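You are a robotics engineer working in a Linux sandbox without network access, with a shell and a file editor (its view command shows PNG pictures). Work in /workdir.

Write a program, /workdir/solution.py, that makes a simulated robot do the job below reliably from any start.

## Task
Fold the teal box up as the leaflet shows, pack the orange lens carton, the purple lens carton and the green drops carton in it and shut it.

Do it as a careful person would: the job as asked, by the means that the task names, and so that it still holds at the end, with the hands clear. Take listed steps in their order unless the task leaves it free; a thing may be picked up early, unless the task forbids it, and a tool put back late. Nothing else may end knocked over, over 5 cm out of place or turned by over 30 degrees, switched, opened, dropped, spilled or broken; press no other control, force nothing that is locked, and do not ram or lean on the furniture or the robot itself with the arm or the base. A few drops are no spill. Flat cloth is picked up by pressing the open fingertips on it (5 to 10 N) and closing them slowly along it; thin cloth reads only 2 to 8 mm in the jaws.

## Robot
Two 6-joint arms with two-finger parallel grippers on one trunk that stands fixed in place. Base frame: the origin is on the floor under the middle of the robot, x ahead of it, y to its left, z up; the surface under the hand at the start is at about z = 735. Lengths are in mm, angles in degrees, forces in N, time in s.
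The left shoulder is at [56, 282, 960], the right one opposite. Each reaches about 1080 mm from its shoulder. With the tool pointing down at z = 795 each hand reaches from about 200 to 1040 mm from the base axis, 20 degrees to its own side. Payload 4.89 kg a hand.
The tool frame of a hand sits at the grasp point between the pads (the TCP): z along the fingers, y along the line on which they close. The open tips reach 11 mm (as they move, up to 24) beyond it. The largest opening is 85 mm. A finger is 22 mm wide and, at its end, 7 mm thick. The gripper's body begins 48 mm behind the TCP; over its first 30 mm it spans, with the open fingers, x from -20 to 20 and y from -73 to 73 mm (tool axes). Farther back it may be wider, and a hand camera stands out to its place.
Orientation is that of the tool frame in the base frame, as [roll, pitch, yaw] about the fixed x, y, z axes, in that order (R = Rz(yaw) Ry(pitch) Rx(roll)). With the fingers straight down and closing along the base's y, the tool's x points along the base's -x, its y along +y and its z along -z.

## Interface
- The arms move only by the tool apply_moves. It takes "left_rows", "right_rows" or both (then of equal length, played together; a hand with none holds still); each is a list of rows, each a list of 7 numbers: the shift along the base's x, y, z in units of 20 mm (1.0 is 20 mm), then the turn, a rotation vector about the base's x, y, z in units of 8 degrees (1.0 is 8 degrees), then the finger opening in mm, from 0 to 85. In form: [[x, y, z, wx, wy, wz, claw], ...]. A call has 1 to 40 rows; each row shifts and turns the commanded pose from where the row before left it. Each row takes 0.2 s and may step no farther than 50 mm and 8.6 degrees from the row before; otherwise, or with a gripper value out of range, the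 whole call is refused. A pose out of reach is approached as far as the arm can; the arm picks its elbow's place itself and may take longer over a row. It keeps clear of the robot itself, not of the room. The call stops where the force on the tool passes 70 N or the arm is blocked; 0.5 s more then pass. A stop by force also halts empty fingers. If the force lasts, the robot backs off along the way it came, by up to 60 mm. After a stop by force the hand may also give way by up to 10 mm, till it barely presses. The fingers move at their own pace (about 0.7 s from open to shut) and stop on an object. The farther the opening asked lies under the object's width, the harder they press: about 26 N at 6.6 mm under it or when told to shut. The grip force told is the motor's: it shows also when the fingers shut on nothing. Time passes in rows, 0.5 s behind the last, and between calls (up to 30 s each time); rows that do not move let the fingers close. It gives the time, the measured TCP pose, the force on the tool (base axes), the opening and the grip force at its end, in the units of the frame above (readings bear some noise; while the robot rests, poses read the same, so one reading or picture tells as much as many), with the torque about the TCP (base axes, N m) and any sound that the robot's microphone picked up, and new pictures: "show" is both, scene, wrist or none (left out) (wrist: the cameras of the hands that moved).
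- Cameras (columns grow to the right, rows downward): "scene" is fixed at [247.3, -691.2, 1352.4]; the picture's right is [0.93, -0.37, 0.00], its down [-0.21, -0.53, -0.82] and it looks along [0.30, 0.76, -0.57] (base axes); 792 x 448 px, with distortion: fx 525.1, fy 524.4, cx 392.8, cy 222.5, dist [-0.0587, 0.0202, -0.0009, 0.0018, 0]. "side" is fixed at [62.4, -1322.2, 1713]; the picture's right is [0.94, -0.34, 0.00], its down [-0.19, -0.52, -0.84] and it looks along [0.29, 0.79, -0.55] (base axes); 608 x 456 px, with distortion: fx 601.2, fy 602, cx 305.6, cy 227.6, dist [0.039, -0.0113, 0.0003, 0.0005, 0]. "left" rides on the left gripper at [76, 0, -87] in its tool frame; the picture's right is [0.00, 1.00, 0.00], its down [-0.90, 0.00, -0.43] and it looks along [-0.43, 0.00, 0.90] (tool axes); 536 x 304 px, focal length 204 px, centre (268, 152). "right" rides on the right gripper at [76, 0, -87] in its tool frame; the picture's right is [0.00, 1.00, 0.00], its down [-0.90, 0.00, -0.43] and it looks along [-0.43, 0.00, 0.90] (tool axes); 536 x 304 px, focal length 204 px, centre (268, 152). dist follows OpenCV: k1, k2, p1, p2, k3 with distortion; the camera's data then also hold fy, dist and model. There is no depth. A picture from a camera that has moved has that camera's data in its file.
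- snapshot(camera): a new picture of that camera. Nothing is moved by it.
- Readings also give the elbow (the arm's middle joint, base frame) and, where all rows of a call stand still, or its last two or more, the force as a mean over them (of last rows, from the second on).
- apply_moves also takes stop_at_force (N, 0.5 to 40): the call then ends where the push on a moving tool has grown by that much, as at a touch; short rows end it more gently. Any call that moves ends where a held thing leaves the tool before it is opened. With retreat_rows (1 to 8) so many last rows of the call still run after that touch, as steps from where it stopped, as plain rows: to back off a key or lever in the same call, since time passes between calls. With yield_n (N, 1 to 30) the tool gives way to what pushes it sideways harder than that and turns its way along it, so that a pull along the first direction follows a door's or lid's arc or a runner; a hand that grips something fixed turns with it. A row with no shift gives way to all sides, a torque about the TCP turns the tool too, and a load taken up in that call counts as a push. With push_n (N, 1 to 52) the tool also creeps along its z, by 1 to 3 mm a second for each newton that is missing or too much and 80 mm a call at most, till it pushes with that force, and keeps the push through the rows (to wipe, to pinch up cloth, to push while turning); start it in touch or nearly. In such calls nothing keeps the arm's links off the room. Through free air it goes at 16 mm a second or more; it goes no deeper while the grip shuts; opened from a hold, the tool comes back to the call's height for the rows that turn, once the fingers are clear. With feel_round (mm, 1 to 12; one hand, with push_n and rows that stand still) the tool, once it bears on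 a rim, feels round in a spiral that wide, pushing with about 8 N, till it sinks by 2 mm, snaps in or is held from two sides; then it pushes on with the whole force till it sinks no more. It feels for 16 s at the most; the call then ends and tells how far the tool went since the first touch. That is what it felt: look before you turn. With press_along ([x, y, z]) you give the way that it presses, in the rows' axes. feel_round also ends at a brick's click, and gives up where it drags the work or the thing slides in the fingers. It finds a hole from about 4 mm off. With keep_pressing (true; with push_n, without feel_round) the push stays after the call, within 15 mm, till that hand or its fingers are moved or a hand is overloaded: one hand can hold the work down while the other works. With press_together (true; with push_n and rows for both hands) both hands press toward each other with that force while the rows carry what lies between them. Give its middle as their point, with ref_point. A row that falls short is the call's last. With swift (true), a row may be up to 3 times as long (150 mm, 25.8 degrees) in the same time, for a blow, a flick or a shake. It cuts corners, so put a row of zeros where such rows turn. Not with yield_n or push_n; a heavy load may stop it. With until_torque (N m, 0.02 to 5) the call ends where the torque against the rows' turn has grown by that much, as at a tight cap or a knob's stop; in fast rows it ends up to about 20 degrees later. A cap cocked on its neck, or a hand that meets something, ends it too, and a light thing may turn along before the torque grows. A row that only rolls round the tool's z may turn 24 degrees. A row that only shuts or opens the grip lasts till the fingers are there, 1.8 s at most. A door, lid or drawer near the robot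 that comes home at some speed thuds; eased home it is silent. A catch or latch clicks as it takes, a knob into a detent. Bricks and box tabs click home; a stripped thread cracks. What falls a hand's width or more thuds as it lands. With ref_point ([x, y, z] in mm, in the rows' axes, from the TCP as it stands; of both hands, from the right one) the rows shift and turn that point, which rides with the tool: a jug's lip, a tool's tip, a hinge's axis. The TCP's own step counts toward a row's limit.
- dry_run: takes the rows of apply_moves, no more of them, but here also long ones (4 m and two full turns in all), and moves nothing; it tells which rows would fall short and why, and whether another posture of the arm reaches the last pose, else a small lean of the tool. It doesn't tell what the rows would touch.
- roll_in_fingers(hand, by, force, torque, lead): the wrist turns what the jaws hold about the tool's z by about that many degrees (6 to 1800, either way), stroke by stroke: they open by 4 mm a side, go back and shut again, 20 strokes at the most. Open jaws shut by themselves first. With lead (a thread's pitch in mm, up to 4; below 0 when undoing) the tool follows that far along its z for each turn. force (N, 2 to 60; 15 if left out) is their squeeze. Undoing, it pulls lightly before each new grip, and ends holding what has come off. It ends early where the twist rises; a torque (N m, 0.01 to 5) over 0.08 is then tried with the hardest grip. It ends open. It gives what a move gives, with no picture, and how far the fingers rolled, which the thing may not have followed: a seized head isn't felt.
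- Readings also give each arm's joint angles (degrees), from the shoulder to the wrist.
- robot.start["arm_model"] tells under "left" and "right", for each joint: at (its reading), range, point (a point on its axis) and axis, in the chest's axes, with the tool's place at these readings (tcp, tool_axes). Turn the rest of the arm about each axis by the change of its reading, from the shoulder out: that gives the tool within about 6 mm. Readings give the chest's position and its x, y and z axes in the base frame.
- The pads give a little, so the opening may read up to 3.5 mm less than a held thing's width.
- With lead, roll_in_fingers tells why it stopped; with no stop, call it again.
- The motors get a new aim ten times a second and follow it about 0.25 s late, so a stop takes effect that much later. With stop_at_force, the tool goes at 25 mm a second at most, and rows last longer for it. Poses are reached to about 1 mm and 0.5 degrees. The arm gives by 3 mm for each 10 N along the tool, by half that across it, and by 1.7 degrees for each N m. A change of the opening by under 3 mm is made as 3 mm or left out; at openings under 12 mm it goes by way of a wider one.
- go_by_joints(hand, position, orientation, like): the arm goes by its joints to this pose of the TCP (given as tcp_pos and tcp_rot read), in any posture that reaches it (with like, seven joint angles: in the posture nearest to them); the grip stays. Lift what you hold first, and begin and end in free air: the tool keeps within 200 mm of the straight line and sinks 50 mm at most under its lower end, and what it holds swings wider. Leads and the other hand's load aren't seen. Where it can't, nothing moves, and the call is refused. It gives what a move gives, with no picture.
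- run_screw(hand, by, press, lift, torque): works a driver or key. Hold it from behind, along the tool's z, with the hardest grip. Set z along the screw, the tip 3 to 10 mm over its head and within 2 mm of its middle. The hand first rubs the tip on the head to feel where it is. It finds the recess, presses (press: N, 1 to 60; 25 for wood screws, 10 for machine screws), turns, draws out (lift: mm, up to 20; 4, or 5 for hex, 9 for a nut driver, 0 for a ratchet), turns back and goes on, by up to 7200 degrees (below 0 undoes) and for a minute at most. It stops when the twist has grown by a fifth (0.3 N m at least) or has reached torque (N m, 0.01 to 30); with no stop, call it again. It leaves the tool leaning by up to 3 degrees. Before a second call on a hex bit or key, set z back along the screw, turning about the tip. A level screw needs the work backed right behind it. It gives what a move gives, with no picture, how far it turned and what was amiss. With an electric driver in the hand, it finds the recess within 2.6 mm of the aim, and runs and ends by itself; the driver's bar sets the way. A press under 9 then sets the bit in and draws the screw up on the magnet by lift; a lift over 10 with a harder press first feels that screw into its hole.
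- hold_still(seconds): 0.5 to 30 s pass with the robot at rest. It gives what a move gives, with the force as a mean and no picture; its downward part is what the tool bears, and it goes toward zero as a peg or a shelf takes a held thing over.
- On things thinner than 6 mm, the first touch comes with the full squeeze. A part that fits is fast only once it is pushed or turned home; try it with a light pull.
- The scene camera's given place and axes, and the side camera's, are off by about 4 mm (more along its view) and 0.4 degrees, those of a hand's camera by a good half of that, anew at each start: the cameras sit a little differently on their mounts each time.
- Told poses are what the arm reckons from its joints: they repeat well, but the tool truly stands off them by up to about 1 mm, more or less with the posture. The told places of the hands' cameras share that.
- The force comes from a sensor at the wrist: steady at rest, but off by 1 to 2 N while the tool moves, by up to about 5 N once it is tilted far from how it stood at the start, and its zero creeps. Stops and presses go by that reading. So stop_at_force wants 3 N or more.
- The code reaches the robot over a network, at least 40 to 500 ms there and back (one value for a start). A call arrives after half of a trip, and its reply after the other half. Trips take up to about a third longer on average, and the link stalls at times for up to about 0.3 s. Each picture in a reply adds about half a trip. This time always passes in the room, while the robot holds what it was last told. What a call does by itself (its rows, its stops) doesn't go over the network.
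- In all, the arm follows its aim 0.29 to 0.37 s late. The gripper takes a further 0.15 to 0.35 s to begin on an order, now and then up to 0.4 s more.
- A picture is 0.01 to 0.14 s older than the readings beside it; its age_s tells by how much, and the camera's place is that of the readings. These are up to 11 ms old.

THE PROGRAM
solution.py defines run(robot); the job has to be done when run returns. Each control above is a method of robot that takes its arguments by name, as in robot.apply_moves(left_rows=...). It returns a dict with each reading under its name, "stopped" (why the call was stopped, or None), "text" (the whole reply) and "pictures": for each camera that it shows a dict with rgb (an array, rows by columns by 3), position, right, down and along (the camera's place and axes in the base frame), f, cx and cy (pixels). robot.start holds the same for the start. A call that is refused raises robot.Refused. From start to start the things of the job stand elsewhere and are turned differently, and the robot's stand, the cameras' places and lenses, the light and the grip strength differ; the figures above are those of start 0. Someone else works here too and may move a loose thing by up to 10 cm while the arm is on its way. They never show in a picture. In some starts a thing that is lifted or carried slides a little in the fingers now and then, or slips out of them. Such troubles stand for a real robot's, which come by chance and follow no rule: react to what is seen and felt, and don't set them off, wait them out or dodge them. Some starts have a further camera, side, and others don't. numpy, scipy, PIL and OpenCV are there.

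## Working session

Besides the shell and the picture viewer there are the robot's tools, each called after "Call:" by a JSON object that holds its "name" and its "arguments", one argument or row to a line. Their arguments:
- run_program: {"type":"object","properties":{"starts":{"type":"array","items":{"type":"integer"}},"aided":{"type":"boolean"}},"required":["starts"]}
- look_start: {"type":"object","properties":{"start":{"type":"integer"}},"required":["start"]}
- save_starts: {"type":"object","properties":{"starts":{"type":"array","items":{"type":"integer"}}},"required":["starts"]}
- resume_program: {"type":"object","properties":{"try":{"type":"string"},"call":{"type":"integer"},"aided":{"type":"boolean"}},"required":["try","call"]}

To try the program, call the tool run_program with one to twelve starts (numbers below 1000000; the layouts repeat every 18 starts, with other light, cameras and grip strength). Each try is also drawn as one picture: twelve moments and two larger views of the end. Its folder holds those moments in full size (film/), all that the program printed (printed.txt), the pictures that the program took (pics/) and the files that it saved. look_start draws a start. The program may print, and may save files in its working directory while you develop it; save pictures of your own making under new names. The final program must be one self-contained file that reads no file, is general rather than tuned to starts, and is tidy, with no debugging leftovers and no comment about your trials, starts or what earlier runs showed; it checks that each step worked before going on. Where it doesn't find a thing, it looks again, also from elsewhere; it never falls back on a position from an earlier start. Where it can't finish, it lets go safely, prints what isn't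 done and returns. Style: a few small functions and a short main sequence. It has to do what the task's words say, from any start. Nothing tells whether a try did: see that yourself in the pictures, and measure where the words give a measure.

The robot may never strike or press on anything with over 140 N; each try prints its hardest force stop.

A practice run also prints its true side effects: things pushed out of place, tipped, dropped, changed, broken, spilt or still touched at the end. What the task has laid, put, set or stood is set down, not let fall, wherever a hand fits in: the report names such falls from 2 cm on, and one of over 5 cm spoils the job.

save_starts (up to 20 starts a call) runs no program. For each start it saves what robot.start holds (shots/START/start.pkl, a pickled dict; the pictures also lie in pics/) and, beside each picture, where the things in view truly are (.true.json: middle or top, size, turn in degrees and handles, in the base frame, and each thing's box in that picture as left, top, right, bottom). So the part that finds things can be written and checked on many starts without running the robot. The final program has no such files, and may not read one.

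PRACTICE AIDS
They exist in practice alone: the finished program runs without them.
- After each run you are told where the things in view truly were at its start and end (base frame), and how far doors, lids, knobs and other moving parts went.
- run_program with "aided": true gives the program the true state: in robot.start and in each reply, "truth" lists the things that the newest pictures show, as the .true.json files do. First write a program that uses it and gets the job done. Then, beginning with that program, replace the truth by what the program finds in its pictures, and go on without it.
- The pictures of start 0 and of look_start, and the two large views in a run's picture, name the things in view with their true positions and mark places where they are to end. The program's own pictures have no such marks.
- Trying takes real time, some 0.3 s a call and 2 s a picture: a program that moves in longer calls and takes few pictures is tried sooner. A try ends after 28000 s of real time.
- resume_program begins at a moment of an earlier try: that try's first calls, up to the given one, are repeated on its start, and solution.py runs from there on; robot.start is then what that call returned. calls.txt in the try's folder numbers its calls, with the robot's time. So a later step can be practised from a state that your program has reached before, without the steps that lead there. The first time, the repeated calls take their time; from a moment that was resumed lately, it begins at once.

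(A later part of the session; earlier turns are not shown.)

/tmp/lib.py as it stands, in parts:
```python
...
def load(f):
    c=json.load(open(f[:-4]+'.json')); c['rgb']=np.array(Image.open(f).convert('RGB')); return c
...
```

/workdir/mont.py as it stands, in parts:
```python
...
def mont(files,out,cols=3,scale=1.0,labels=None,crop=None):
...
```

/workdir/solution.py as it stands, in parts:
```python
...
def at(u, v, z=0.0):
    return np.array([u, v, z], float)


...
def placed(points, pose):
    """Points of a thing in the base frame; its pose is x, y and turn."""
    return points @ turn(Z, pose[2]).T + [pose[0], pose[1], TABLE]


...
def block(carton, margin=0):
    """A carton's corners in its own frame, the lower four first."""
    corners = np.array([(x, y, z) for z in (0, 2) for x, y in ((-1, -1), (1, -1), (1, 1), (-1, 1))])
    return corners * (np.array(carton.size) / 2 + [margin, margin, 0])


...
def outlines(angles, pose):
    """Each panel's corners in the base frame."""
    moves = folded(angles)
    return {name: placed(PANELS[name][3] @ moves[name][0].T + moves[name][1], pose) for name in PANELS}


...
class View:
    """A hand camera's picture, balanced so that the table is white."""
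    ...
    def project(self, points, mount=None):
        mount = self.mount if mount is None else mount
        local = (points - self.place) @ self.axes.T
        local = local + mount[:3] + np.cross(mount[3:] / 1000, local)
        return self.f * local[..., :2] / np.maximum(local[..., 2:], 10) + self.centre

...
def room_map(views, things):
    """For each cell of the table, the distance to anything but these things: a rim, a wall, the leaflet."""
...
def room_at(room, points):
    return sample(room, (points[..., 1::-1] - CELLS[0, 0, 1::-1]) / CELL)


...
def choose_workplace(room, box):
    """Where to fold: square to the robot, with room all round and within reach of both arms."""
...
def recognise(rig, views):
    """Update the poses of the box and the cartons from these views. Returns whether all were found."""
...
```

```bash
cd /workdir; cat src/b_vision.py; ls runs | tail -30; cat build.py
```

```text
# ---------------------------------------------------------------- seeing

class View:
    """A hand camera's picture, balanced so that the table is white."""

    def __init__(self, picture, mount):
        rgb = picture["rgb"].astype(np.float32)
        pixels = rgb[::3, ::3].reshape(-1, 3)
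        pixels = pixels[np.ptp(pixels, axis=1) < 0.3 * pixels.max(1)]
        light, level = pixels.sum(1), np.percentile(pixels.sum(1), 85)
        self.rgb = rgb / np.median(pixels[(light > 0.75 * level) & (light <= level)], 0)
        smooth = cv2.GaussianBlur(self.rgb, (0, 0), 0.7)
        self.hue, strength, light = cv2.split(cv2.cvtColor(smooth, cv2.COLOR_RGB2HSV))
        self.chroma = strength * light
        self.teal = (abs(wrap(self.hue - TEAL)) < 20) & (strength > 0.33) & (self.chroma > 0.07)
        self.dark = (light < 0.4) & ~self.teal
        enclosed = binary_fill_holes(binary_closing(self.teal, np.ones((5, 5))))
        self.evidence = np.select([self.teal | enclosed, self.dark], [1, 0], -1).astype(np.float32)
        self.place = np.array(picture["position"], float)
        self.axes = np.array([picture["right"], picture["down"], picture["along"]], float)
        self.f, self.centre = picture["f"], np.array([picture["cx"], picture["cy"]]) - 0.5
        self.mount = mount    # how the camera truly sits: a shift in mm and a turn in mrad

    def project(self, points, mount=None):
        mount = self.mount if mount is None else mount
        local = (points - self.place) @ self.axes.T
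        local = local + mount[:3] + np.cross(mount[3:] / 1000, local)
        return self.f * local[..., :2] / np.maximum(local[..., 2:], 10) + self.centre

    def ground(self, pixels, z):
        rays = np.c_[(pixels - self.centre) / self.f, np.ones(len(pixels))] @ self.axes
        return self.place + rays * (z - self.place[2]) / np.minimum(rays[:, 2:], -0.05)

    def cover(self, polygons):
        mask = np.zeros(self.teal.shape, np.uint8)
        for corners in polygons:
            cv2.fillPoly(mask, [np.rint(16 * self.project(corners)).astype(np.int32)], 1, shift=4)
        return mask


def sample(image, pixels, outside=0.0):
    pixels = pixels.astype(np.float32)
    return cv2.remap(image.astype(np.float32), pixels[..., 0], pixels[..., 1], cv2.INTER_LINEAR,
                     borderMode=cv2.BORDER_CONSTANT, borderValue=outside)


def silhouette(view, angles, pose):
    """Points of the box's expected outline in a view: panel, flat place, pixel, outward normal."""
    moves, mask = folded(angles), view.cover(outlines(angles, pose).values())
    viewer = turn(Z, -pose[2]) @ (view.place - [pose[0], pose[1], TABLE])
    for name in PANELS:
        rotation, shift = moves[name]
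        flat, along = rim(PANELS[name][3], 5)
        flat[:, 2] += HALF * np.sign((rotation.T @ (viewer - shift))[2] - HALF)
        pixels, ahead = (view.project(placed(p @ rotation.T + shift, pose)) for p in (flat, flat + along))
        normals = (ahead - pixels)[:, ::-1] * [1, -1]
        normals /= np.linalg.norm(normals, axis=1, keepdims=True) + 1e-9
        for way in (normals, -normals):
            probes = pixels[:, None] + way[:, None] * np.array([3, 5.5, -2.5, -5])[:, None]
            covered = sample(mask, probes, 0.5)
            keep = (covered[:, :2].max(1) < 0.1) & (covered[:, 2:].min(1) > 0.9)
            if keep.any():
                yield name, flat[keep], pixels[keep], way[keep]


def find_edges(view, pixels, normals, reach):
    """How far along each normal teal turns into table (nan where it doesn't), and which are unhidden."""
    steps = np.arange(-reach - 4, reach + 4.1, 0.5)
    probes = pixels[:, None] + normals[:, None] * steps[:, None]
    teal = sample(np.maximum(view.rgb[..., 1] - view.rgb[..., 0], 0), probes)
    dark = sample(view.dark, probes, 1.0)
    offsets = np.full(len(pixels), np.nan)
    for i, line in enumerate(teal):
        k = 8 + np.argmax(np.convolve(line, [-1] * 8 + [0] + [1] * 8, "valid"))
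        inner, outer = line[k - 8:k - 4].mean(), line[k + 5:k + 9].mean()
        if inner > 0.08 and outer < 0.35 * inner and dark[i, k + 4:k + 9].max() < 0.5:
            offsets[i] = steps[k - 4] - 0.25 + 0.5 * np.clip((line[k - 4:k + 5] - outer) / (inner - outer), 0, 1).sum()
    return offsets, dark[:, abs(steps) <= 4].max(1) < 0.5


def fit_box(views, angles, pose, free=(), calibrate=False):
    """Fit the pose, the free hinges and perhaps the camera's mount to the teal outline.

    Returns the pose, the angles, the mount and the share of the outline that is where it should be."""
    start = np.r_[pose, [angles[name] for name in free], views[0].mount, 0.0]
    spread = np.r_[100, 100, 50, [30] * len(free), np.repeat([0.8, 1.5], 3) * (1 if calibrate else 1e-4), 0.5]

    def unpack(x):
        return x[:3], {**angles, **dict(zip(free, x[3:-7]))}, x[-7:-1]

    def misses(x, matches):
        now, bent, mount = unpack(x)
        moves = folded(bent)
        return np.concatenate([[0.0]] + [
            ((view.project(placed(flat @ moves[name][0].T + moves[name][1], now), mount) - seen) * way).sum(1) + x[-1]
            for view, name, flat, seen, way in matches])

    x = start
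    for reach in (12, 7, 3, 3):
        matches, expected = [], 0
        for view in views:
            for name, flat, pixels, way in silhouette(view, unpack(x)[1], x[:3]):
                offsets, unhidden = find_edges(view, pixels, way, reach)
                ok = np.isfinite(offsets)
                matches.append((view, name, flat[ok], (pixels + way * offsets[:, None])[ok], way[ok]))
                expected += (unhidden | ok).sum()
        x = start + spread * least_squares(
            lambda d: np.r_[misses(start + spread * d, matches), 0.5 * d], (x - start) / spread,
            loss="cauchy", f_scale=reach / 5, x_scale="jac", max_nfev=12).x
    return (*unpack(x), (abs(misses(x, matches)) < 1.2).sum() / max(expected, 40))


def search_box(views, angles):
    """The box's pose and the quality of its fit, wherever it lies in these views."""
    shape = outlines(angles, (0, 0, 0)).values()
    points = np.concatenate([c.mean(0) + (c - c.mean(0)) * share for c in shape for share in (0.4, 0.9)])
    maps = [cv2.GaussianBlur(view.evidence, (0, 0), 3) for view in views]
    places = np.mgrid[200:1000:14, -500:600:14, 0:1].reshape(3, -1).T.astype(float)
    places = places[sum(sample(m, v.project(places + TABLE * Z)[None])[0] for v, m in zip(views, maps)) > 0]
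    if not len(places):
        return None, 0.0
    guesses = []
    for yaw in range(-180, 180, 5):
        trial = places[:, None] + points @ turn(Z, yaw).T
        score = sum(sample(m, v.project(trial)).sum(1) for v, m in zip(views, maps))
        guesses.append((score.max(), (*places[score.argmax(), :2], yaw)))
    peaks = [guess for k, guess in enumerate(guesses) if guess == max(guesses[(k + j) % 72] for j in range(-4, 5))]
    fits = [fit_box(views, angles, guess) for _, guess in sorted(peaks)[-3:]]
    pose, _, _, quality = max(fits, key=lambda fit: fit[3])
    return pose, quality


def coverage(view, angles, pose):
    """How many pixels of teal the box would cover in a view, less those of the table."""
    return (view.cover(outlines(angles, pose).values()) * view.evidence).sum()


class Patch:
    """A patch of a carton's colour in a view."""

    def __init__(self, view, shown, blob):
        self.view, self.pixels = view, np.argwhere(blob & (shown > 0.5))[:, ::-1]
        low, high = self.pixels.min(0), self.pixels.max(0) + 2 * MARGIN
        self.origin, window = low - MARGIN, np.s_[low[1]:high[1], low[0]:high[0]]
        self.shown, self.teal, self.unhidden = (np.pad(image, MARGIN)[window] for image in
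                                                (shown, view.teal & (shown < 0.5), ~view.dark | (shown > 0.5)))

    def draw(self, points):
        """The share of each pixel that these points' hull covers, and its area beyond the patch's window."""
        hull = cv2.convexHull(np.float32(self.view.project(points) - self.origin))
        drawn = np.zeros(4 * np.array(self.shown.shape), np.uint8)
        cv2.fillConvexPoly(drawn, np.rint(64 * hull + 24).astype(np.int32), 255, shift=4)
        drawn = cv2.resize(drawn, self.shown.shape[::-1], interpolation=cv2.INTER_AREA) / np.float32(255)
        return drawn, max(0, cv2.contourArea(hull) - drawn.sum())

    def match(self, corners):
        """How well a carton with these corners and a white label fits the patch, and what share of it shows."""
        (drawn, amiss), top = self.draw(corners), corners[4:]
        if (self.view.place - top[0]) @ (top[0] - corners[0]) > 0:
            label, _ = self.draw(np.concatenate([top[:2] + share * (top[3] - top[0]) for share in (0.08, 0.38)]))
            drawn, amiss = drawn - label, amiss + (label * self.teal).sum()
        visible = (drawn * self.unhidden).sum()
        return 2 * (drawn * self.shown).sum() / (visible + amiss + self.shown.sum()), visible / (drawn.sum() + 1)


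def find_patches(view, carton):
    """The largest patches of a carton's colour in a view."""
    shown = np.clip(view.chroma / carton.chroma - 0.5, 0, 1) * (abs(wrap(view.hue - carton.hue)) < 22)
    shown = cv2.morphologyEx(shown.astype(np.float32), cv2.MORPH_CLOSE, np.ones((3, 3)))
    _, blobs, stats, _ = cv2.connectedComponentsWithStats(cv2.dilate(np.uint8(shown > 0.5), np.ones((9, 9))))
    areas = stats[:, cv2.CC_STAT_AREA]
    return [Patch(view, shown, blobs == k) for k in 1 + np.argsort(-areas[1:])[:3] if 400 < areas[k] < 40000]


def climb(rating, x, sizes):
    """From x, the nearest peak of a rating, sought in steps of these sizes."""
    for size in sizes:
        x = minimize(lambda x: -rating(x), x, method="Nelder-Mead", options=dict(
            initial_simplex=x + size * np.eye(len(x) + 1, len(x)), xatol=size / 10, fatol=0.001)).x
    return x


def find_carton(view, carton, bottom=0.0):
    """The pose of a carton that lies flat, either side up, and how well that matches the view, from 0 to 1."""
    upright, best = block(carton) + bottom * Z, (None, 0.0)
    ways = (upright, 0), (upright, 180), (upright[::-1], 0)
    for patch, (corners, flip) in product(find_patches(view, carton), ways):
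        def rating(pose):
            return patch.match(placed(corners, pose))[0]

        middle, (a, b), yaw = cv2.minAreaRect(np.float32(view.ground(patch.pixels, TABLE + upright[4, 2])[:, :2]))
        guess = np.array([*middle, yaw + 90 * (a < b) + flip])
        pose = climb(rating, max((guess + turn(Z, guess[2]) @ (v * V) for v in range(-12, 13, 3)), key=rating), (6, 2))
        best = max(best, (pose, np.prod(patch.match(placed(corners, pose)))), key=lambda found: found[1])
    return best


def best_sighting(views, carton, bottom=0.0):
    return max((find_carton(view, carton, bottom) for view in views), key=lambda found: found[1])


def find_tilted(views, carton, pose):
    """A carton's middle and axes, however it lies, from close views of its rough pose."""
    def size(patch):
        return (np.linalg.norm(patch.view.ground(patch.pixels, TABLE + 25)[:, :2] - pose[:2], axis=1) < 80).sum()

    patches = [max(patches, key=size) for view in views if (patches := find_patches(view, carton))]
    patches = [patch for patch in patches if size(patch) > 250]
    if len(patches) < 2:
        raise Failed(f"the {carton.name} was not where it had been seen")
    corners = block(carton) - carton.size[2] / 2 * Z

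    def rating(x):
        points = x[:3] + corners @ turn(x[3:], 1).T
        return np.mean([patch.match(points)[0] for patch in patches]) + 0.01 * min(0, points[:, 2].min() - TABLE)

    sights = [np.array([p.view.ground(p.pixels, TABLE + z).mean(0) for p in patches]) for z in range(10, 130, 4)]
    surface, fits = min(sights, key=lambda points: points.std(0).sum()).mean(0), []
    for roll in range(0, 360, 45):
        turns = Rotation.from_euler("xyz", list(product([roll], range(-80, 81, 20), range(0, 360, 15))), True)
        middles = surface - 10 * Z - turns.apply(7 * V) * (cos(roll) > 0.5)
        fits.append(climb(rating, max(np.c_[middles, turns.as_rotvec(degrees=True)], key=rating), [8]))
    x = climb(rating, max(fits, key=rating), (6, 3))
    return x[:3], turn(x[3:], 1)
063_start2
063_start3
063_start4
063_start8
064_start8
065_start8
066_start72
066_start73
066_start76
066_start78
066_start79
066_start81
066_start82
066_start83
066_start85
066_start86
066_start87
066_start89
067_start103
067_start107
067_start60
067_start62
067_start64
067_start74
067_start75
067_start77
067_start80
067_start84
067_start88
067_start94
import sys,glob
src=''.join(open(f).read() for f in sorted(glob.glob('/workdir/src/*.py')))
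a=dict(x.split('=') for x in sys.argv[1:] if '=' in x)
if 'dev' in sys.argv:
    src+=open('/workdir/harness.py').read()+f"\nRESUME={('/workdir/'+glob.glob('runs/'+a['resume'].split(':')[0]+'*')[0]+'/state'+a['resume'].split(':')[1]+'.pkl') if 'resume' in a else None!r}\nUNTIL={a.get('until',99)}\n"
    if 'extra' in a: src+=open(a['extra']).read()
compile(src,'solution.py','exec')
open('/workdir/solution.py','w').write(src); print(len(src.split('\n')),'lines')
```

```bash
cd /workdir; ls runs/067_start74 runs/067_start74/film; cat runs/067_start74/printed.txt | tail -30; cat runs/067_start107/printed.txt | tail; sed -n 325,400p runs/067_start74/calls.txt | cut -c1-220
```

```text
runs/067_start74:
calls.txt
film
film.png
pics
printed.txt
solution.py

runs/067_start74/film:
00_0s.png
01_61s.png
02_115s.png
03_180s.png
04_300s.png
05_416s.png
06_643s.png
07_888s.png
08_1093s.png
09_1279s.png
10_1579s.png
11_1759s.png
Could not pack the cartons: the purple lens carton slipped
Could not pack the cartons: the purple lens carton could not be laid flat
Could not shut the lid: it is still ajar
Could not shut the lid: it is still ajar
Could not shut the lid: it is still ajar
Could not shut the lid: it is still ajar
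Could not shut the lid: it is still ajar
Not done: shut the lid, take the hands away
Could not fold one wing of the lid: the finger slipped over the edge
Could not fold one wing of the lid: the box and the cartons were not all found
Could not fold one wing of the lid: the box and the cartons were not all found
Could not fold one wing of the lid: the box and the cartons were not all found
Could not fold one wing of the lid: the box and the cartons were not all found
Not done: fold one wing of the lid, fold the other wing of the lid, fold the lid's flap, pack the cartons, shut the lid, take the hands away
325 940.0 s apply_moves
326 942.3 s apply_moves
327 948.0 s apply_moves
328 949.8 s apply_moves
329 951.9 s apply_moves
330 952.1 s snapshot
331 955.9 s apply_moves
332 956.2 s snapshot
333 958.4 s apply_moves
334 958.7 s snapshot
335 962.7 s apply_moves
336 969.3 s apply_moves
337 969.7 s snapshot
338 971.9 s apply_moves
339 974.0 s apply_moves
340 976.2 s apply_moves
341 982.3 s apply_moves
342 983.4 s apply_moves
343 983.6 s snapshot
344 986.1 s apply_moves
345 988.1 s apply_moves
346 990.0 s apply_moves
347 995.6 s apply_moves
348 997.1 s apply_moves
349 999.9 s apply_moves
350 1000.1 s snapshot
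351 1000.5 s snapshot
352 1003.2 s apply_moves
353 1003.5 s snapshot
354 1003.9 s snapshot
355 1014.9 s apply_moves
356 1018.5 s apply_moves
357 1018.8 s snapshot
358 1021.1 s apply_moves
359 1021.3 s snapshot
360 1023.5 s apply_moves
361 1023.8 s snapshot
362 1034.9 s apply_moves
363 1036.0 s apply_moves
364 1038.2 s apply_moves
365 1040.4 s apply_moves
366 1043.3 s apply_moves
367 1045.8 s apply_moves
368 1047.9 s apply_moves
369 1050.3 s apply_moves
370 1052.8 s apply_moves
371 1054.8 s apply_moves
372 1056.7 s apply_moves
373 1058.9 s apply_moves
374 1059.2 s snapshot
375 1062.6 s apply_moves
376 1067.2 s apply_moves
377 1067.4 s snapshot
378 1069.7 s apply_moves
379 1070.0 s snapshot
380 1072.2 s apply_moves
381 1072.5 s snapshot
382 1085.0 s apply_moves
383 1086.1 s apply_moves
384 1088.4 s apply_moves
385 1090.4 s apply_moves
386 1093.3 s apply_moves
387 1095.8 s apply_moves
388 1097.8 s apply_moves
389 1100.3 s apply_moves
390 1102.8 s apply_moves
391 1104.9 s apply_moves
392 1106.7 s apply_moves
393 1109.0 s apply_moves
394 1109.3 s snapshot
395 1112.7 s apply_moves
396 1117.3 s apply_moves
397 1117.6 s snapshot
398 1119.9 s apply_moves
399 1120.2 s snapshot
400 1122.5 s apply_moves
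```

```bash
cd /workdir; sed -n 238,285p runs/067_start107/calls.txt | cut -c1-260; ls runs/067_start107/pics | tail -30; cat mont.py; cat harness.py; cat dev.py; cat dev6.py
```

```text
238 707.2 s apply_moves
239 708.7 s apply_moves
240 714.2 s apply_moves
241 717.9 s apply_moves
242 720.0 s apply_moves
243 722.0 s apply_moves
244 722.1 s snapshot
245 730.4 s apply_moves
246 735.9 s apply_moves
247 742.8 s apply_moves
248 748.5 s hold_still
249 751.3 s apply_moves
250 753.4 s apply_moves
251 757.0 s apply_moves
252 758.5 s apply_moves
253 761.3 s apply_moves
254 761.5 s snapshot
255 768.3 s apply_moves
256 772.0 s apply_moves
257 773.6 s apply_moves
258 775.8 s apply_moves
259 781.1 s apply_moves
260 781.3 s snapshot
261 785.6 s apply_moves
262 788.1 s apply_moves
263 789.6 s apply_moves
264 792.3 s apply_moves
265 798.2 s apply_moves
266 799.7 s apply_moves
267 803.2 s apply_moves
268 805.4 s apply_moves
269 807.1 s apply_moves
270 812.4 s apply_moves
271 815.4 s apply_moves
272 816.9 s apply_moves
273 819.6 s apply_moves
274 819.8 s snapshot
275 820.1 s snapshot
276 822.8 s apply_moves
277 823.0 s snapshot
278 823.4 s snapshot
279 850.2 s apply_moves
280 850.4 s snapshot
281 850.7 s snapshot
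282 883.9 s apply_moves
283 884.1 s snapshot
284 884.5 s snapshot
285 918.9 s apply_moves
354_right.json
354_right.png
356_left.json
356_left.png
357_right.json
357_right.png
360_left.json
360_left.png
361_right.json
361_right.png
363_left.json
363_left.png
364_right.json
364_right.png
370_left.json
370_left.png
371_right.json
371_right.png
373_left.json
373_left.png
374_right.json
374_right.png
376_left.json
376_left.png
377_right.json
377_right.png
380_left.json
380_left.png
381_right.json
381_right.png
import sys
from PIL import Image, ImageDraw
def mont(files,out,cols=3,scale=1.0,labels=None,crop=None):
    ims=[Image.open(f).convert('RGB') for f in files]
    if crop: ims=[i.crop(crop) for i in ims]
    ims=[i.resize((int(i.width*scale),int(i.height*scale)),Image.LANCZOS) for i in ims]
    w=max(i.width for i in ims);h=max(i.height for i in ims)
    rows=(len(ims)+cols-1)//cols
    M=Image.new('RGB',(w*cols,h*rows))
    for k,i in enumerate(ims):
        M.paste(i,((k%cols)*w,(k//cols)*h))
        ImageDraw.Draw(M).text(((k%cols)*w+3,(k//cols)*h+3),labels[k] if labels else files[k][-28:],fill=(255,255,0))
    M.save(out)
if __name__=='__main__':
    mont(sys.argv[4:],sys.argv[1],int(sys.argv[2]),float(sys.argv[3]))


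# ================================================================ DEV HARNESS
import pickle, sys, time, traceback
np.set_printoptions(suppress=True, precision=1, linewidth=200)
WATCH = (); LIMIT = 1700
_LOG = open('log.txt', 'w')
def log(*a): _LOG.write(' '.join(map(str, a)) + '\n'); _LOG.flush()
_NAMES = {'right side': ('side', 1), 'left side': ('side', -1), 'front wall': 'front', 'wall top': 'top', 'inner wall': 'inner',
          'back wall': 'back', 'lid': 'lid', 'lid flap': 'flap', 'right lid wing': ('wing', 1), 'left lid wing': ('wing', -1)}
_PIV = {'right side': (76.5, 0), 'left side': (-76.5, 0), 'back wall': (0, 81), 'front wall': (0, -82)}
class _Spy:
    def __init__(s, robot, n=0):
        s._r = robot; s.start = robot.start; s.Refused = robot.Refused; s.n = n; s.rig = None; s.T = {}; s.pics = []
    def _who(s):
        f = sys._getframe(2); out = []
        while f and f.f_code.co_name not in ('attempt', 'run'):
            if f.f_code.co_name not in ('move', '<listcomp>', 'spy', 'wait'): out.append(f'{f.f_code.co_name}:{f.f_lineno}')
            f = f.f_back
        return '<'.join([o.split(':')[0] for o in out[:1] if len(out) > 1 and o.split(':')[0] in ('travel', 'touch', 'grip', 'press', 'lift_off', 'look')] + [o for o in out if o.split(':')[0] not in ('travel', 'touch', 'grip', 'press', 'lift_off', 'look')][:1])
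    def _hand(s, r, h):
        box = s.rig.box if s.rig.box is not None else BASE
        R = Rotation.from_euler('xyz', r[h + '_tcp_rot'], degrees=True).as_matrix(); B = turn(Z, box[2])
        p = np.array(r[h + '_tcp_pos']) + R[:, 2] * finger_length(r[h + '_opening'])
        return f"{h[0]}{(p - [*box[:2], TABLE]) @ B} F{np.array(r[h + '_wrist_force']) @ B} g{r[h + '_opening']:.1f}{'/%.0f' % r[h + '_grasp_force'] if r[h + '_grasp_force'] > 3 else ''} e{np.linalg.norm(np.array(r[h + '_tcp_pos']) - s.rig.hands[h].aim.place):.1f}"
    def truth(s, r):
        T = {t['name'].replace('teal box ', ''): t for t in r.get('truth', [])}; s.T = T
        if not T: return ''
        ab = lambda n: ''.join(w[0] for w in n.split()).upper() if n != 'lid' else 'LID'
        b = T.get('teal box')
        return (f"{b['centre']} {b['yaw']} " if b else '') + ' '.join(f"{ab(n)}={t['now']:.0f}" for n, t in sorted(T.items()) if 'now' in t and abs(t['now']) > 1.5) + ' ' + ' '.join(f"{n[0]}{[round(x) for x in t['centre']]}{t['yaw']:.0f}{'^%d' % t['tilt'] if t.get('tilt') else ''}" for n, t in T.items() if 'carton' in n and 'goal' not in n)
    def apply_moves(s, **k):
        who = s._who(); watch = who.split('<')[0].split(':')[0] in WATCH or (who.split('<')[0] in ('touch', 'press') and who.split('<')[-1].split(':')[0] in WATCH)
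        if watch: k['show'] = 'scene'
        r = s._r.apply_moves(**k); s.n += 1
        if r['t'] > LIMIT: raise RuntimeError('time limit')
        extra = [l[:150] for l in r['text'].split('\n') if l and not l.startswith(('left_', 'right_', 'chest', 't:', 'left joints', 'right joints', 'stops so far', 'stopped')) and 'picture' not in l]
        why = r['stopped'] or ''
        why = 'TOUCH' if 'as was asked' in why else 'LEFT' if 'held thing left' in why else why[:200]
        log(s.n, f"t{r['t']:.0f}", who, ' | '.join(s._hand(r, h) for h in ('left', 'right') if h + '_rows' in k), why, *extra)
        if watch: log('          >', s.truth(r))
        return r
    def hold_still(s, **k):
        r = s._r.hold_still(**k); s.n += 1; log(s.n, 'wait', ' | '.join(s._hand(r, h) for h in ('left', 'right'))); return r
    def snapshot(s, **k):
        r = s._r.snapshot(**k); s.n += 1; log(s.n, 'SNAP', k['camera'], s.truth(r)); return r
def _spy(name, show):
    f = globals()[name]
    def spy(*a, **k):
        t = time.process_time(); out = f(*a, **k); log('     ', name, show(out, a, k), f'{time.process_time() - t:.1f}s'); return out
    globals()[name] = spy
_spy('fit_box', lambda o, a, k: f"{o[0]} q{o[3]:.2f} " + ' '.join(f'{n}={o[1][n]:.1f}' for n in (a[3] if len(a) > 3 else ())) + (f' mount {o[2]}' if k.get('calibrate') else ''))
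_spy('choose_workplace', lambda o, a, k: o)
_spy('find_tilted', lambda o, a, k: f'{o[0]} yaw {np.degrees(np.arctan2(o[1][1,0],o[1][0,0])):.0f} tilt {np.degrees(np.arccos(o[1][2,2])):.0f} pitch {np.degrees(np.arcsin(o[1][2,0])):.0f}')
_spy('choose_grip', lambda o, a, k: f'{o[0].place} fingers {100*o[0].axes[:,2]} w{o[1]} clear {clearance(a[0],a[1],o[0]):.1f}')
_spy('still_to_pack', lambda o, a, k: [c.name[0] for c in o])
_spy('choose_parking', lambda o, a, k: o)
_fc = find_carton
def find_carton(view, carton, *a, **k):
    o = _fc(view, carton, *a, **k)
    if view.place[2] < TABLE + 400 and o[0] is not None: log('      carton', carton.name[0], o[0], f'{o[1]:.2f}')
    return o
_KEEP = ('box', 'workplace', 'room', 'near', 'angles')
def _save(rig, number):
    S = {k: getattr(rig, k) for k in _KEEP}
    S.update(cartons={c.name: p for c, p in rig.cartons.items()}, roles=rig.front and (rig.front.name, rig.back.name), number=number,
             hands={n: (h.mount, h.pressing, tuple(h.aim)) for n, h in rig.hands.items()})
    pickle.dump(S, open(f'state{rig.robot.n}.pkl', 'wb'))
def _load(rig, path):
    S = pickle.load(open(path, 'rb'))
    for k in _KEEP: setattr(rig, k, S[k])
    rig.cartons = {c: S['cartons'][c.name] for c in CARTONS if c.name in S['cartons']}
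    if S['roles']: rig.front, rig.back = (rig.hands[n] for n in S['roles'])
    for n, (m, p, a) in S['hands'].items(): rig.hands[n].mount, rig.hands[n].pressing, rig.hands[n].aim = m, p, Pose(*a)
    return S['number']
def run(robot):
    spy = _Spy(robot, int(RESUME.split('state')[-1][:-4]) if RESUME else 0); rig = spy.rig = Rig(spy)
    globals()['print'] = lambda *a: (log('###', *a), sys.stdout.write(' '.join(map(str, a))[:160] + '\n'))
    first = _load(rig, RESUME) if RESUME else 0
    try:
        for number, step in enumerate(STEPS):
            if first <= number < UNTIL:
                _save(rig, number); log('=====', number, step[0], 'state', spy.n)
                if not attempt(rig, *step): print('Not done:', step[0]); return
        _save(rig, min(UNTIL, len(STEPS))); log('===== end', spy.n)
        if UNTIL >= len(STEPS): spy.snapshot(camera='scene'); print('done')
    except Exception:
        log(traceback.format_exc()); print('EXCEPTION', traceback.format_exc()[-150:])

LIMIT = 1750
_carry, _move, DROP = carry, Hand.move, {'left': 2, 'now': None, 'done': set()}
def carry(rig, hand, carton, goal, bottom=0.0):
    if 'rng' not in DROP:
        DROP['rng'] = np.random.default_rng(int(abs(rig.box[0] * 1000))); DROP['done'].add(CARTONS[DROP['rng'].integers(4) % 3])
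    if bottom and carton not in DROP['done']:
        DROP['done'].add(carton); DROP['now'] = (goal, DROP['rng'].uniform(25, 150), carton)
    _carry(rig, hand, carton, goal, bottom)
def move(self, poses, **k):
    if DROP['now'] and len(poses) > 4:
        goal, d, carton = DROP['now']; DROP['now'] = None
        i = int(np.argmin([abs(np.linalg.norm(p.place[:2] - goal[:2]) - d) for p in poses]))
        log('### DROP', carton.name, relative(np.r_[poses[i].place[:2], 0], self.rig.box)[:2])
        poses = poses[:i] + [p._replace(opening=carton.size[1] + 4) for p in poses[i:]]
    return _move(self, poses, **k)
Hand.move = move

# forced one-off failures
_seen = set()
def _once(key):
    if key in _seen: return False
    _seen.add(key); return True
_check, _confirm = check, confirm
def check(rig, hand, v, least, *hinges):
    _check(rig, hand, v, least, *hinges)
    who = sys._getframe(1).f_code.co_name
    if who in ('raise_back', 'fold_wing', 'fold_flap', 'lift_lid') and _once(who): raise Failed('forced ' + who)
def confirm(rig, hand, v, *hinges):
    _confirm(rig, hand, v, *hinges)
    if 'floor' in hinges and _once('confirm'): raise Failed('forced confirm')
LIMIT = 2500
_seen.add('lift_lid')
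_move = Hand.move
def _hm(self, poses, **k):
    if len(poses) == 30 and sys._getframe(1).f_code.co_name == 'raise_back' and _once('slip'):
        _move(self, poses[:21]); self.grip(14); _move(self, [self.shifted(-70 * self.aim.axes[:, 2])], step=30)
        raise Failed('forced slip')
    return _move(self, poses, **k)
Hand.move = _hm
```

```bash
cd /workdir; python3 - <<'E'
import glob
from mont import mont
fs=[]
for s in (75,77,80,84,88,60,62,64,94,103):
    p=sorted(glob.glob(f'runs/067_start{s}/pics/*.png'))
    fs+=[sorted(glob.glob(f'runs/067_start{s}/film/*.png'))[-1]]
mont(fs,'v/ends067.png',4,0.6)
from PIL import Image
print(Image.open(fs[0]).size)
E
ls runs/067_start107/pics | head -60 | grep png | tr '\n' ' '; ls runs/067_start107/film
```

```text
(640, 400)
000_left.png 000_right.png 000_scene.png 000_side.png 003_left.png 004_right.png 007_left.png 008_right.png 012_left.png 019_left.png 028_right.png 035_right.png 044_right.png 051_right.png 060_left.png 061_right.png 063_left.png 064_right.png 067_left.png 068_right.png 085_left.png 087_right.png 089_left.png 090_right.png 093_left.png 094_right.png 110_left.png 111_right.png 113_left.png 114_right.png 00_0s.png
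01_66s.png
02_91s.png
03_141s.png
04_206s.png
05_261s.png
06_369s.png
07_463s.png
08_649s.png
09_931s.png
10_1078s.png
11_1260s.png
```

View /workdir/v/ends067.png

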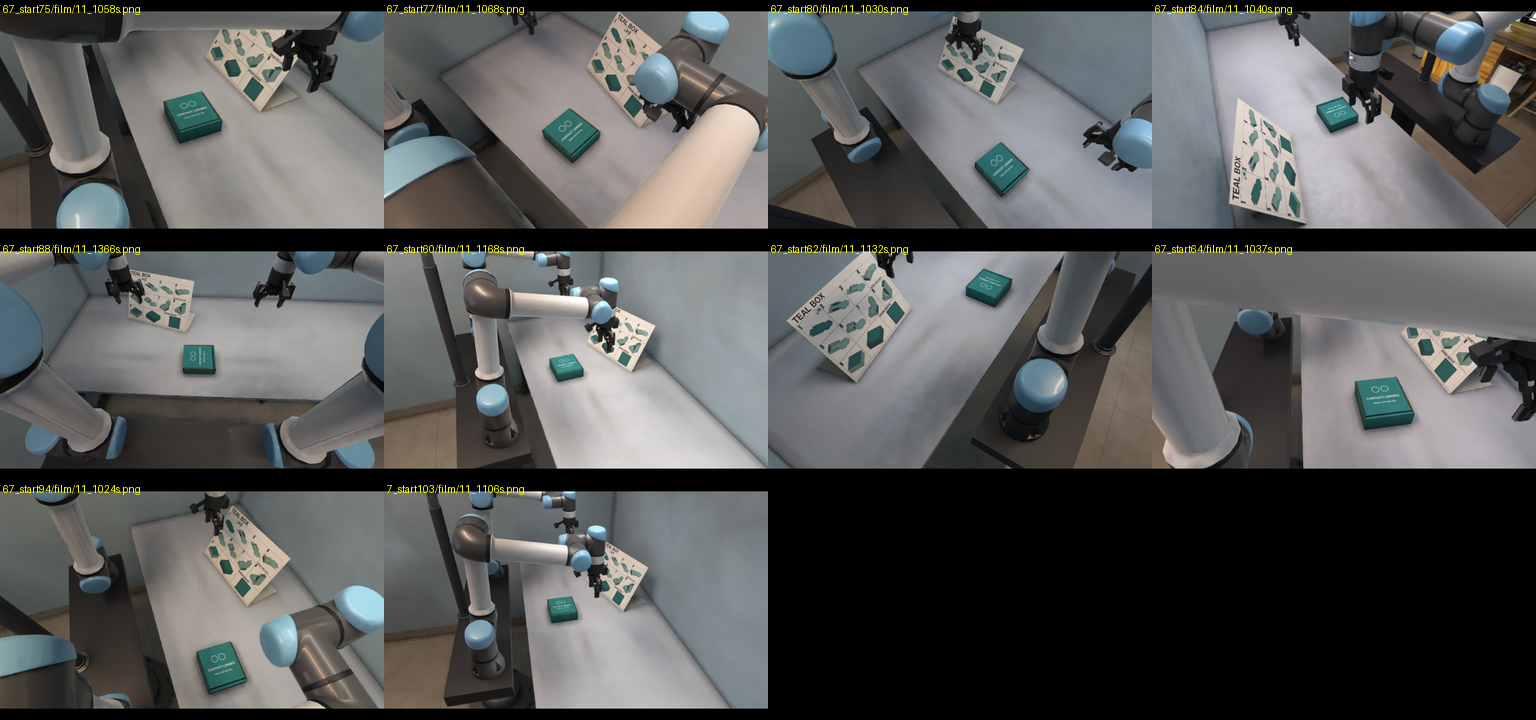

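```bash
cd /workdir; ls runs/067_start107/pics | grep png | awk -F_ '$1>=240 && $1<=290' | tr '\n' ' '; python3 - <<'E'
import glob
from mont import mont
r='runs/067_start107/'
fs=[f for f in sorted(glob.glob(r+'pics/*.png')) if 243<=int(f.split('/')[-1][:3])<=279]
fs+=[r+'film/09_931s.png',r+'film/11_1260s.png']
mont(fs,'v/107.png',3,0.9)
E
```

```text
247_right.png 265_right.png 272_right.png 280_right.png 287_right.png 
```

View /workdir/v/107.png

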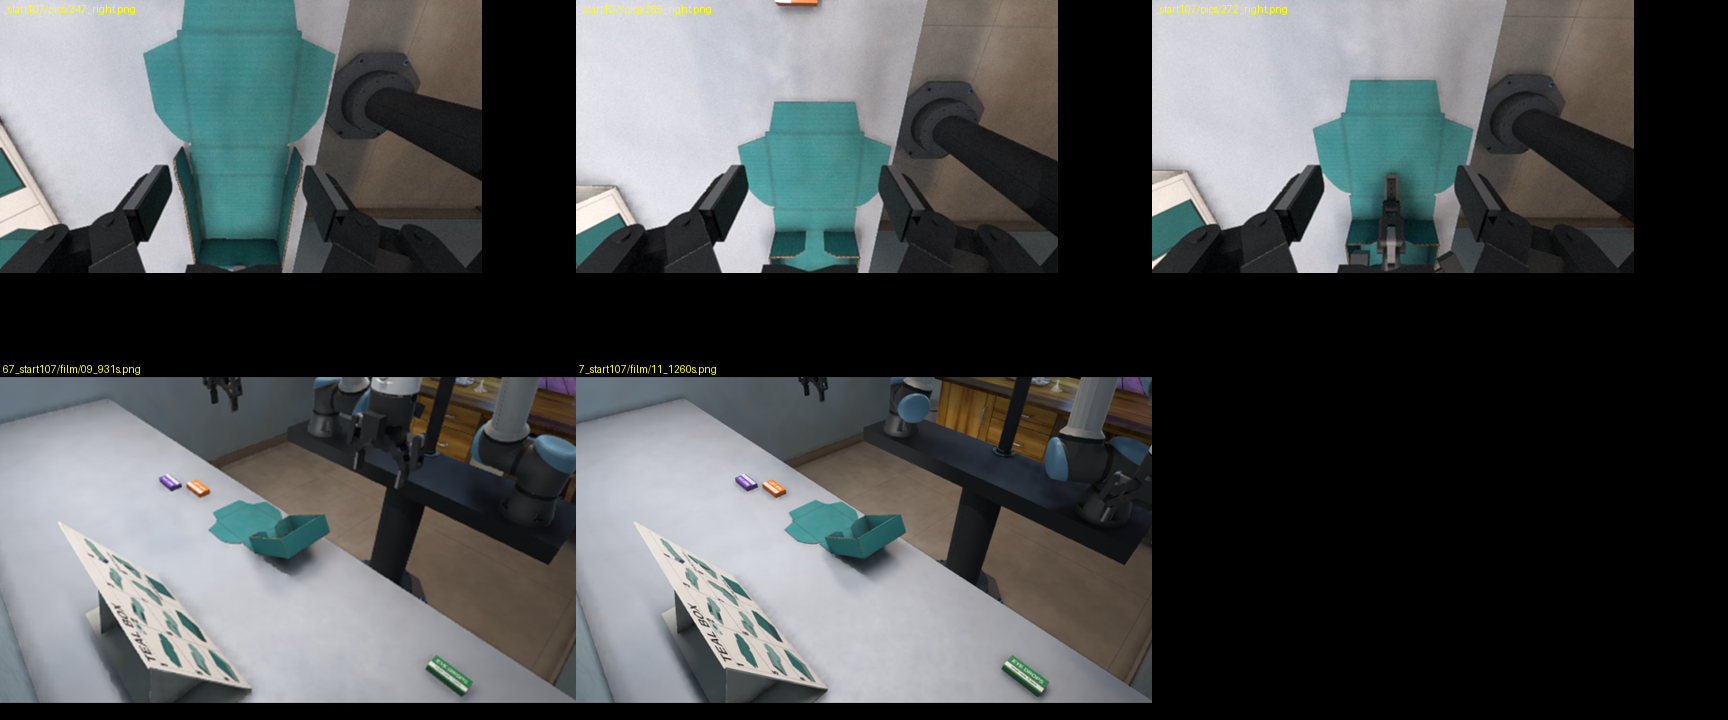

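```bash
cd /workdir; cat runs/067_start107/pics/272_right.json | head -40; grep -c snapshot runs/067_start107/calls.txt; grep snapshot runs/067_start107/calls.txt | head -60 | tr '\n' ';'; ls runs/067_start107/pics | grep png | tr '\n' ' '
```

```text
{"position": [679.0, -338.5, 985.6], "right": [-1.0, -0.007, -0.0028], "down": [-0.0075, 0.9027, 0.4303], "along": [-0.0004, 0.4303, -0.9027], "f": 203.9, "cx": 268.0, "cy": 152.0, "age_s": 0.083}82
3 4.4 s snapshot;4 4.8 s snapshot;6 7.8 s snapshot;7 8.1 s snapshot;10 39.7 s snapshot;15 52.5 s snapshot;22 70.0 s snapshot;27 80.4 s snapshot;34 95.2 s snapshot;39 106.1 s snapshot;46 121.0 s snapshot;47 121.3 s snapshot;49 124.2 s snapshot;50 124.5 s snapshot;52 132.3 s snapshot;53 132.7 s snapshot;66 182.2 s snapshot;67 182.6 s snapshot;69 185.4 s snapshot;70 185.8 s snapshot;72 193.8 s snapshot;73 194.1 s snapshot;86 235.8 s snapshot;87 236.1 s snapshot;89 238.9 s snapshot;90 239.3 s snapshot;92 246.5 s snapshot;93 246.9 s snapshot;96 260.8 s snapshot;98 265.9 s snapshot;100 271.0 s snapshot;103 285.5 s snapshot;105 290.6 s snapshot;107 295.5 s snapshot;113 313.4 s snapshot;125 349.5 s snapshot;132 364.8 s snapshot;143 399.1 s snapshot;150 414.3 s snapshot;171 484.2 s snapshot;178 507.9 s snapshot;194 563.5 s snapshot;197 577.5 s snapshot;207 603.5 s snapshot;223 665.2 s snapshot;230 681.8 s snapshot;237 703.5 s snapshot;244 722.1 s snapshot;254 761.5 s snapshot;260 781.3 s snapshot;274 819.8 s snapshot;275 820.1 s snapshot;277 823.0 s snapshot;278 823.4 s snapshot;280 850.4 s snapshot;281 850.7 s snapshot;283 884.1 s snapshot;284 884.5 s snapshot;289 927.8 s snapshot;290 928.1 s snapshot;000_left.png 000_right.png 000_scene.png 000_side.png 003_left.png 004_right.png 007_left.png 008_right.png 012_left.png 019_left.png 028_right.png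 035_right.png 044_right.png 051_right.png 060_left.png 061_right.png 063_left.png 064_right.png 067_left.png 068_right.png 085_left.png 087_right.png 089_left.png 090_right.png 093_left.png 094_right.png 110_left.png 111_right.png 113_left.png 114_right.png 117_left.png 118_right.png 122_right.png 124_right.png 126_right.png 130_left.png 132_left.png 135_left.png 142_left.png 156_left.png 163_left.png 176_left.png 184_left.png 207_left.png 215_left.png 233_left.png 236_left.png 247_right.png 265_right.png 272_right.png 280_right.png 287_right.png 298_left.png 305_right.png 320_left.png 321_right.png 323_left.png 324_right.png 326_left.png 327_right.png 330_left.png 331_right.png 336_left.png 337_right.png 340_left.png 341_right.png 343_left.png 344_right.png 347_left.png 348_right.png 353_left.png 354_right.png 356_left.png 357_right.png 360_left.png 361_right.png 363_left.png 364_right.png 370_left.png 371_right.png 373_left.png 374_right.png 376_left.png 377_right.png 380_left.png 381_right.png 
```

```bash
cd /workdir; python3 - <<'E'
import json,numpy as np,cv2
from PIL import Image
import importlib.util
import solution as S
r='runs/067_start107/pics/'
def view(n):
    d=json.load(open(r+n+'.json')); d['rgb']=np.array(Image.open(r+n+'.png').convert('RGB')); return S.View(d,np.zeros(6))
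v=view('305_right')
im=cv2.resize(np.array(Image.open(r+'305_right.png').convert('RGB')),None,fx=3,fy=3,interpolation=cv2.INTER_CUBIC)
Image.fromarray(im).save('v/107b.png')
# rectified top view
xs,ys=np.meshgrid(np.arange(300,900,1.0),np.arange(-500,0,1.0))
P=np.dstack([xs,ys,np.full_like(xs,735)])
px=v.project(P).astype(np.float32)
top=cv2.remap(np.array(Image.open(r+'305_right.png').convert('RGB')),px[...,0],px[...,1],cv2.INTER_LINEAR)
for x in range(300,900,50): cv2.putText(top,str(x),(x-300,12),0,0.35,(255,0,0)); top[14:24,x-300]=(255,0,0)
for y in range(-500,0,50): cv2.putText(top,str(y),(0,y+500),0,0.35,(255,0,0)); top[y+500,30:40]=(255,0,0)
Image.fromarray(cv2.resize(top,None,fx=2,fy=2)).save('v/107c.png')
E
```

```text
(no output)
```

View /workdir/v/107c.png

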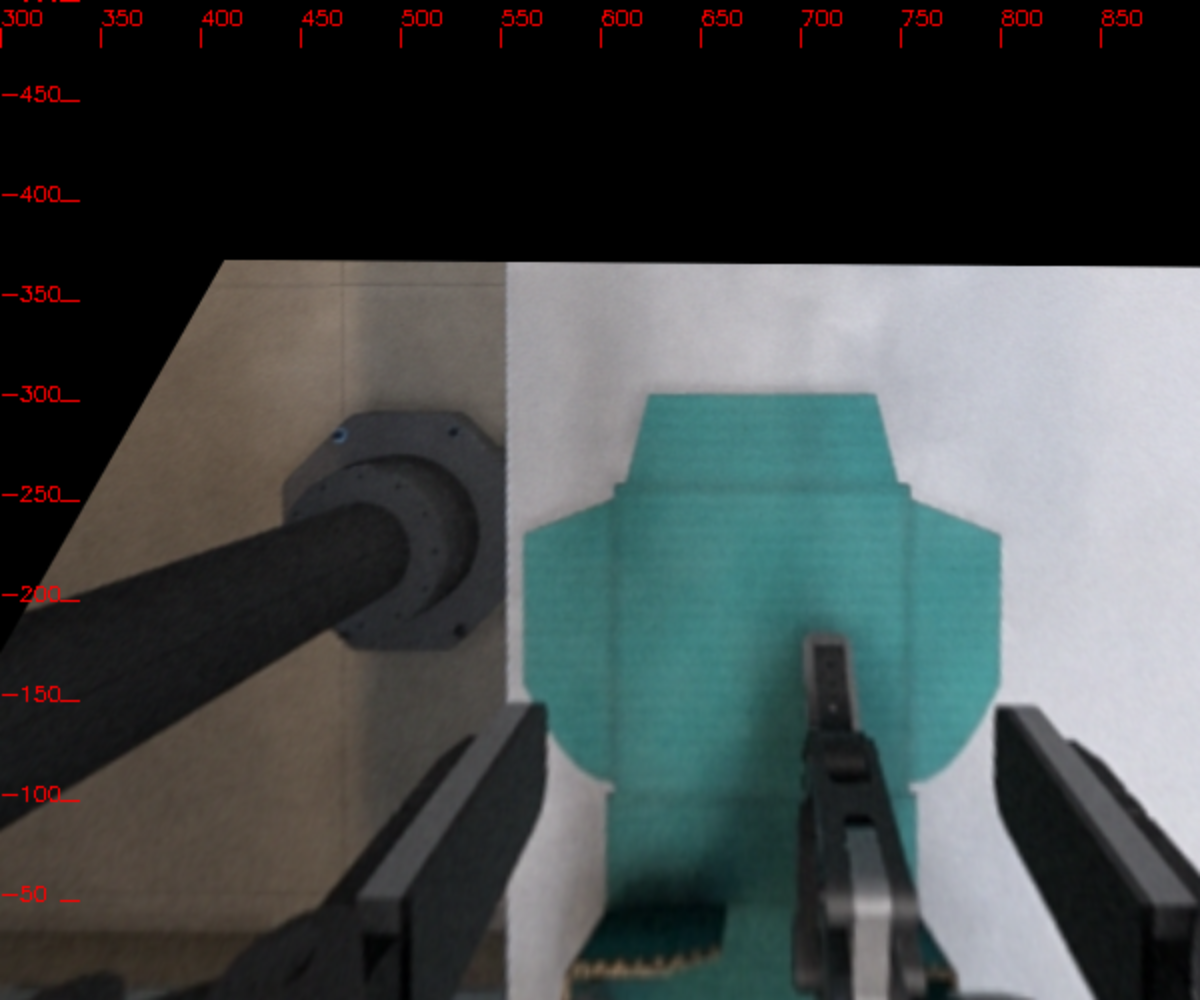

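```bash
cd /workdir; cat > wp.py <<'E'
import json,numpy as np,cv2,glob,sys,pickle,os
from PIL import Image
from multiprocessing import Pool
import solution as S
def view(f):
    d=json.load(open(f[:-4]+'.json')); d['rgb']=np.array(Image.open(f).convert('RGB')); return S.View(d,np.zeros(6))
class R: pass
def one(r):
    fs=[f for f in sorted(glob.glob(r+'/pics/*.png')) if not os.path.basename(f).startswith('000')]
    rig=R(); rig.box=None; rig.angles={}; rig.cartons=dict.fromkeys(S.CARTONS); rig.astray=set()
    for n in (4,6,8):
        views=[view(f) for f in fs[:n]]
        if S.recognise(rig,views): break
    things=[S.placed(S.block(c,12)[4:],p) for c,p in rig.cartons.items()]
    room=S.room_map(views,things+list(S.outlines({},rig.box).values()))
    return r,room,rig.box
if __name__=='__main__':
    rs=sorted(glob.glob('runs/06[67]_*'),key=lambda r:int(r.split('start')[1])%18)
    with Pool(4) as p: out=p.map(one,rs)
    pickle.dump(out,open('/tmp/rooms.pkl','wb'))
E
nproc; time python3 wp.py; python3 - <<'E'
import pickle,numpy as np
import solution as S
for r,room,box in pickle.load(open('/tmp/rooms.pkl','rb')):
    w=S.choose_workplace(room,box)
    line=S.room_at(room,np.array([[S.at(x,w[1],735) for x in range(150,1150,2)]]))[0]
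    xs=np.arange(150,1150,2)[line>0.1]
    print(r,int(r.split('start')[1])%18,np.round(box),w,'edge',xs.min(),xs.max(),'gap',w[0]-xs.min())
E
```

```text
2
runs/066_start72 0 [432. 163. -34.] [450. -30.   0.] edge 252 768 gap 198.0
runs/066_start73 1 [451.  58.  33.] [480. -30.   0.] edge 302 814 gap 178.0
runs/067_start74 2 [452. 147.   1.] [460. -30.   0.] edge 252 718 gap 208.0
runs/067_start75 3 [399. 132. -24.] [410. -40.   0.] edge 206 668 gap 204.0
runs/067_start94 4 [471. 240.  14.] [ 440. -190.    0.] edge 256 1034 gap 184.0
runs/066_start76 4 [469. 240.  13.] [ 430. -110.    0.] edge 252 1034 gap 178.0
runs/067_start77 5 [607. 111.  -8.] [490. -30.   0.] edge 306 784 gap 184.0
runs/067_start60 6 [507. 188. -27.] [480. -30.   0.] edge 256 814 gap 224.0
runs/066_start78 6 [502. 188. -27.] [480. -30.   0.] edge 256 804 gap 224.0
runs/066_start79 7 [462. 307. -36.] [460. -30.   0.] edge 252 774 gap 208.0
runs/067_start80 8 [423. 272.  11.] [440. -90.   0.] edge 256 1044 gap 184.0
runs/067_start62 8 [420. 275.  12.] [ 450. -120.    0.] edge 256 1034 gap 194.0
runs/066_start81 9 [461.  81. -21.] [460. -30.   0.] edge 256 828 gap 204.0
runs/066_start82 10 [427. 250. -24.] [470. -30.   0.] edge 206 828 gap 264.0
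runs/067_start64 10 [429. 251. -24.] [460. -30.   0.] edge 202 768 gap 258.0
runs/066_start83 11 [580. 204.  10.] [490. -30.   0.] edge 306 884 gap 184.0
runs/067_start84 12 [607.  63.   3.] [480. -30.   0.] edge 256 764 gap 224.0
runs/067_start103 13 [521. 128.  15.] [460. -30.   0.] edge 252 808 gap 208.0
runs/066_start85 13 [523. 130.  15.] [470. -30.   0.] edge 256 814 gap 214.0
runs/066_start86 14 [470. 246.  26.] [480. -30.   0.] edge 302 908 gap 178.0
runs/066_start87 15 [645. 110. -15.] [480. -30.   0.] edge 302 828 gap 178.0
runs/067_start88 16 [453. 111.  35.] [490. -30.   0.] edge 306 898 gap 184.0
runs/067_start107 17 [ 745.  219. -174.] [660.  40. 180.] edge 556 924 gap 104.0
runs/066_start89 17 [ 743.  218. -174.] [690.  70. 180.] edge 556 948 gap 134.0
real	4m58.971s
user	9m1.609s
sys	0m37.828s
```

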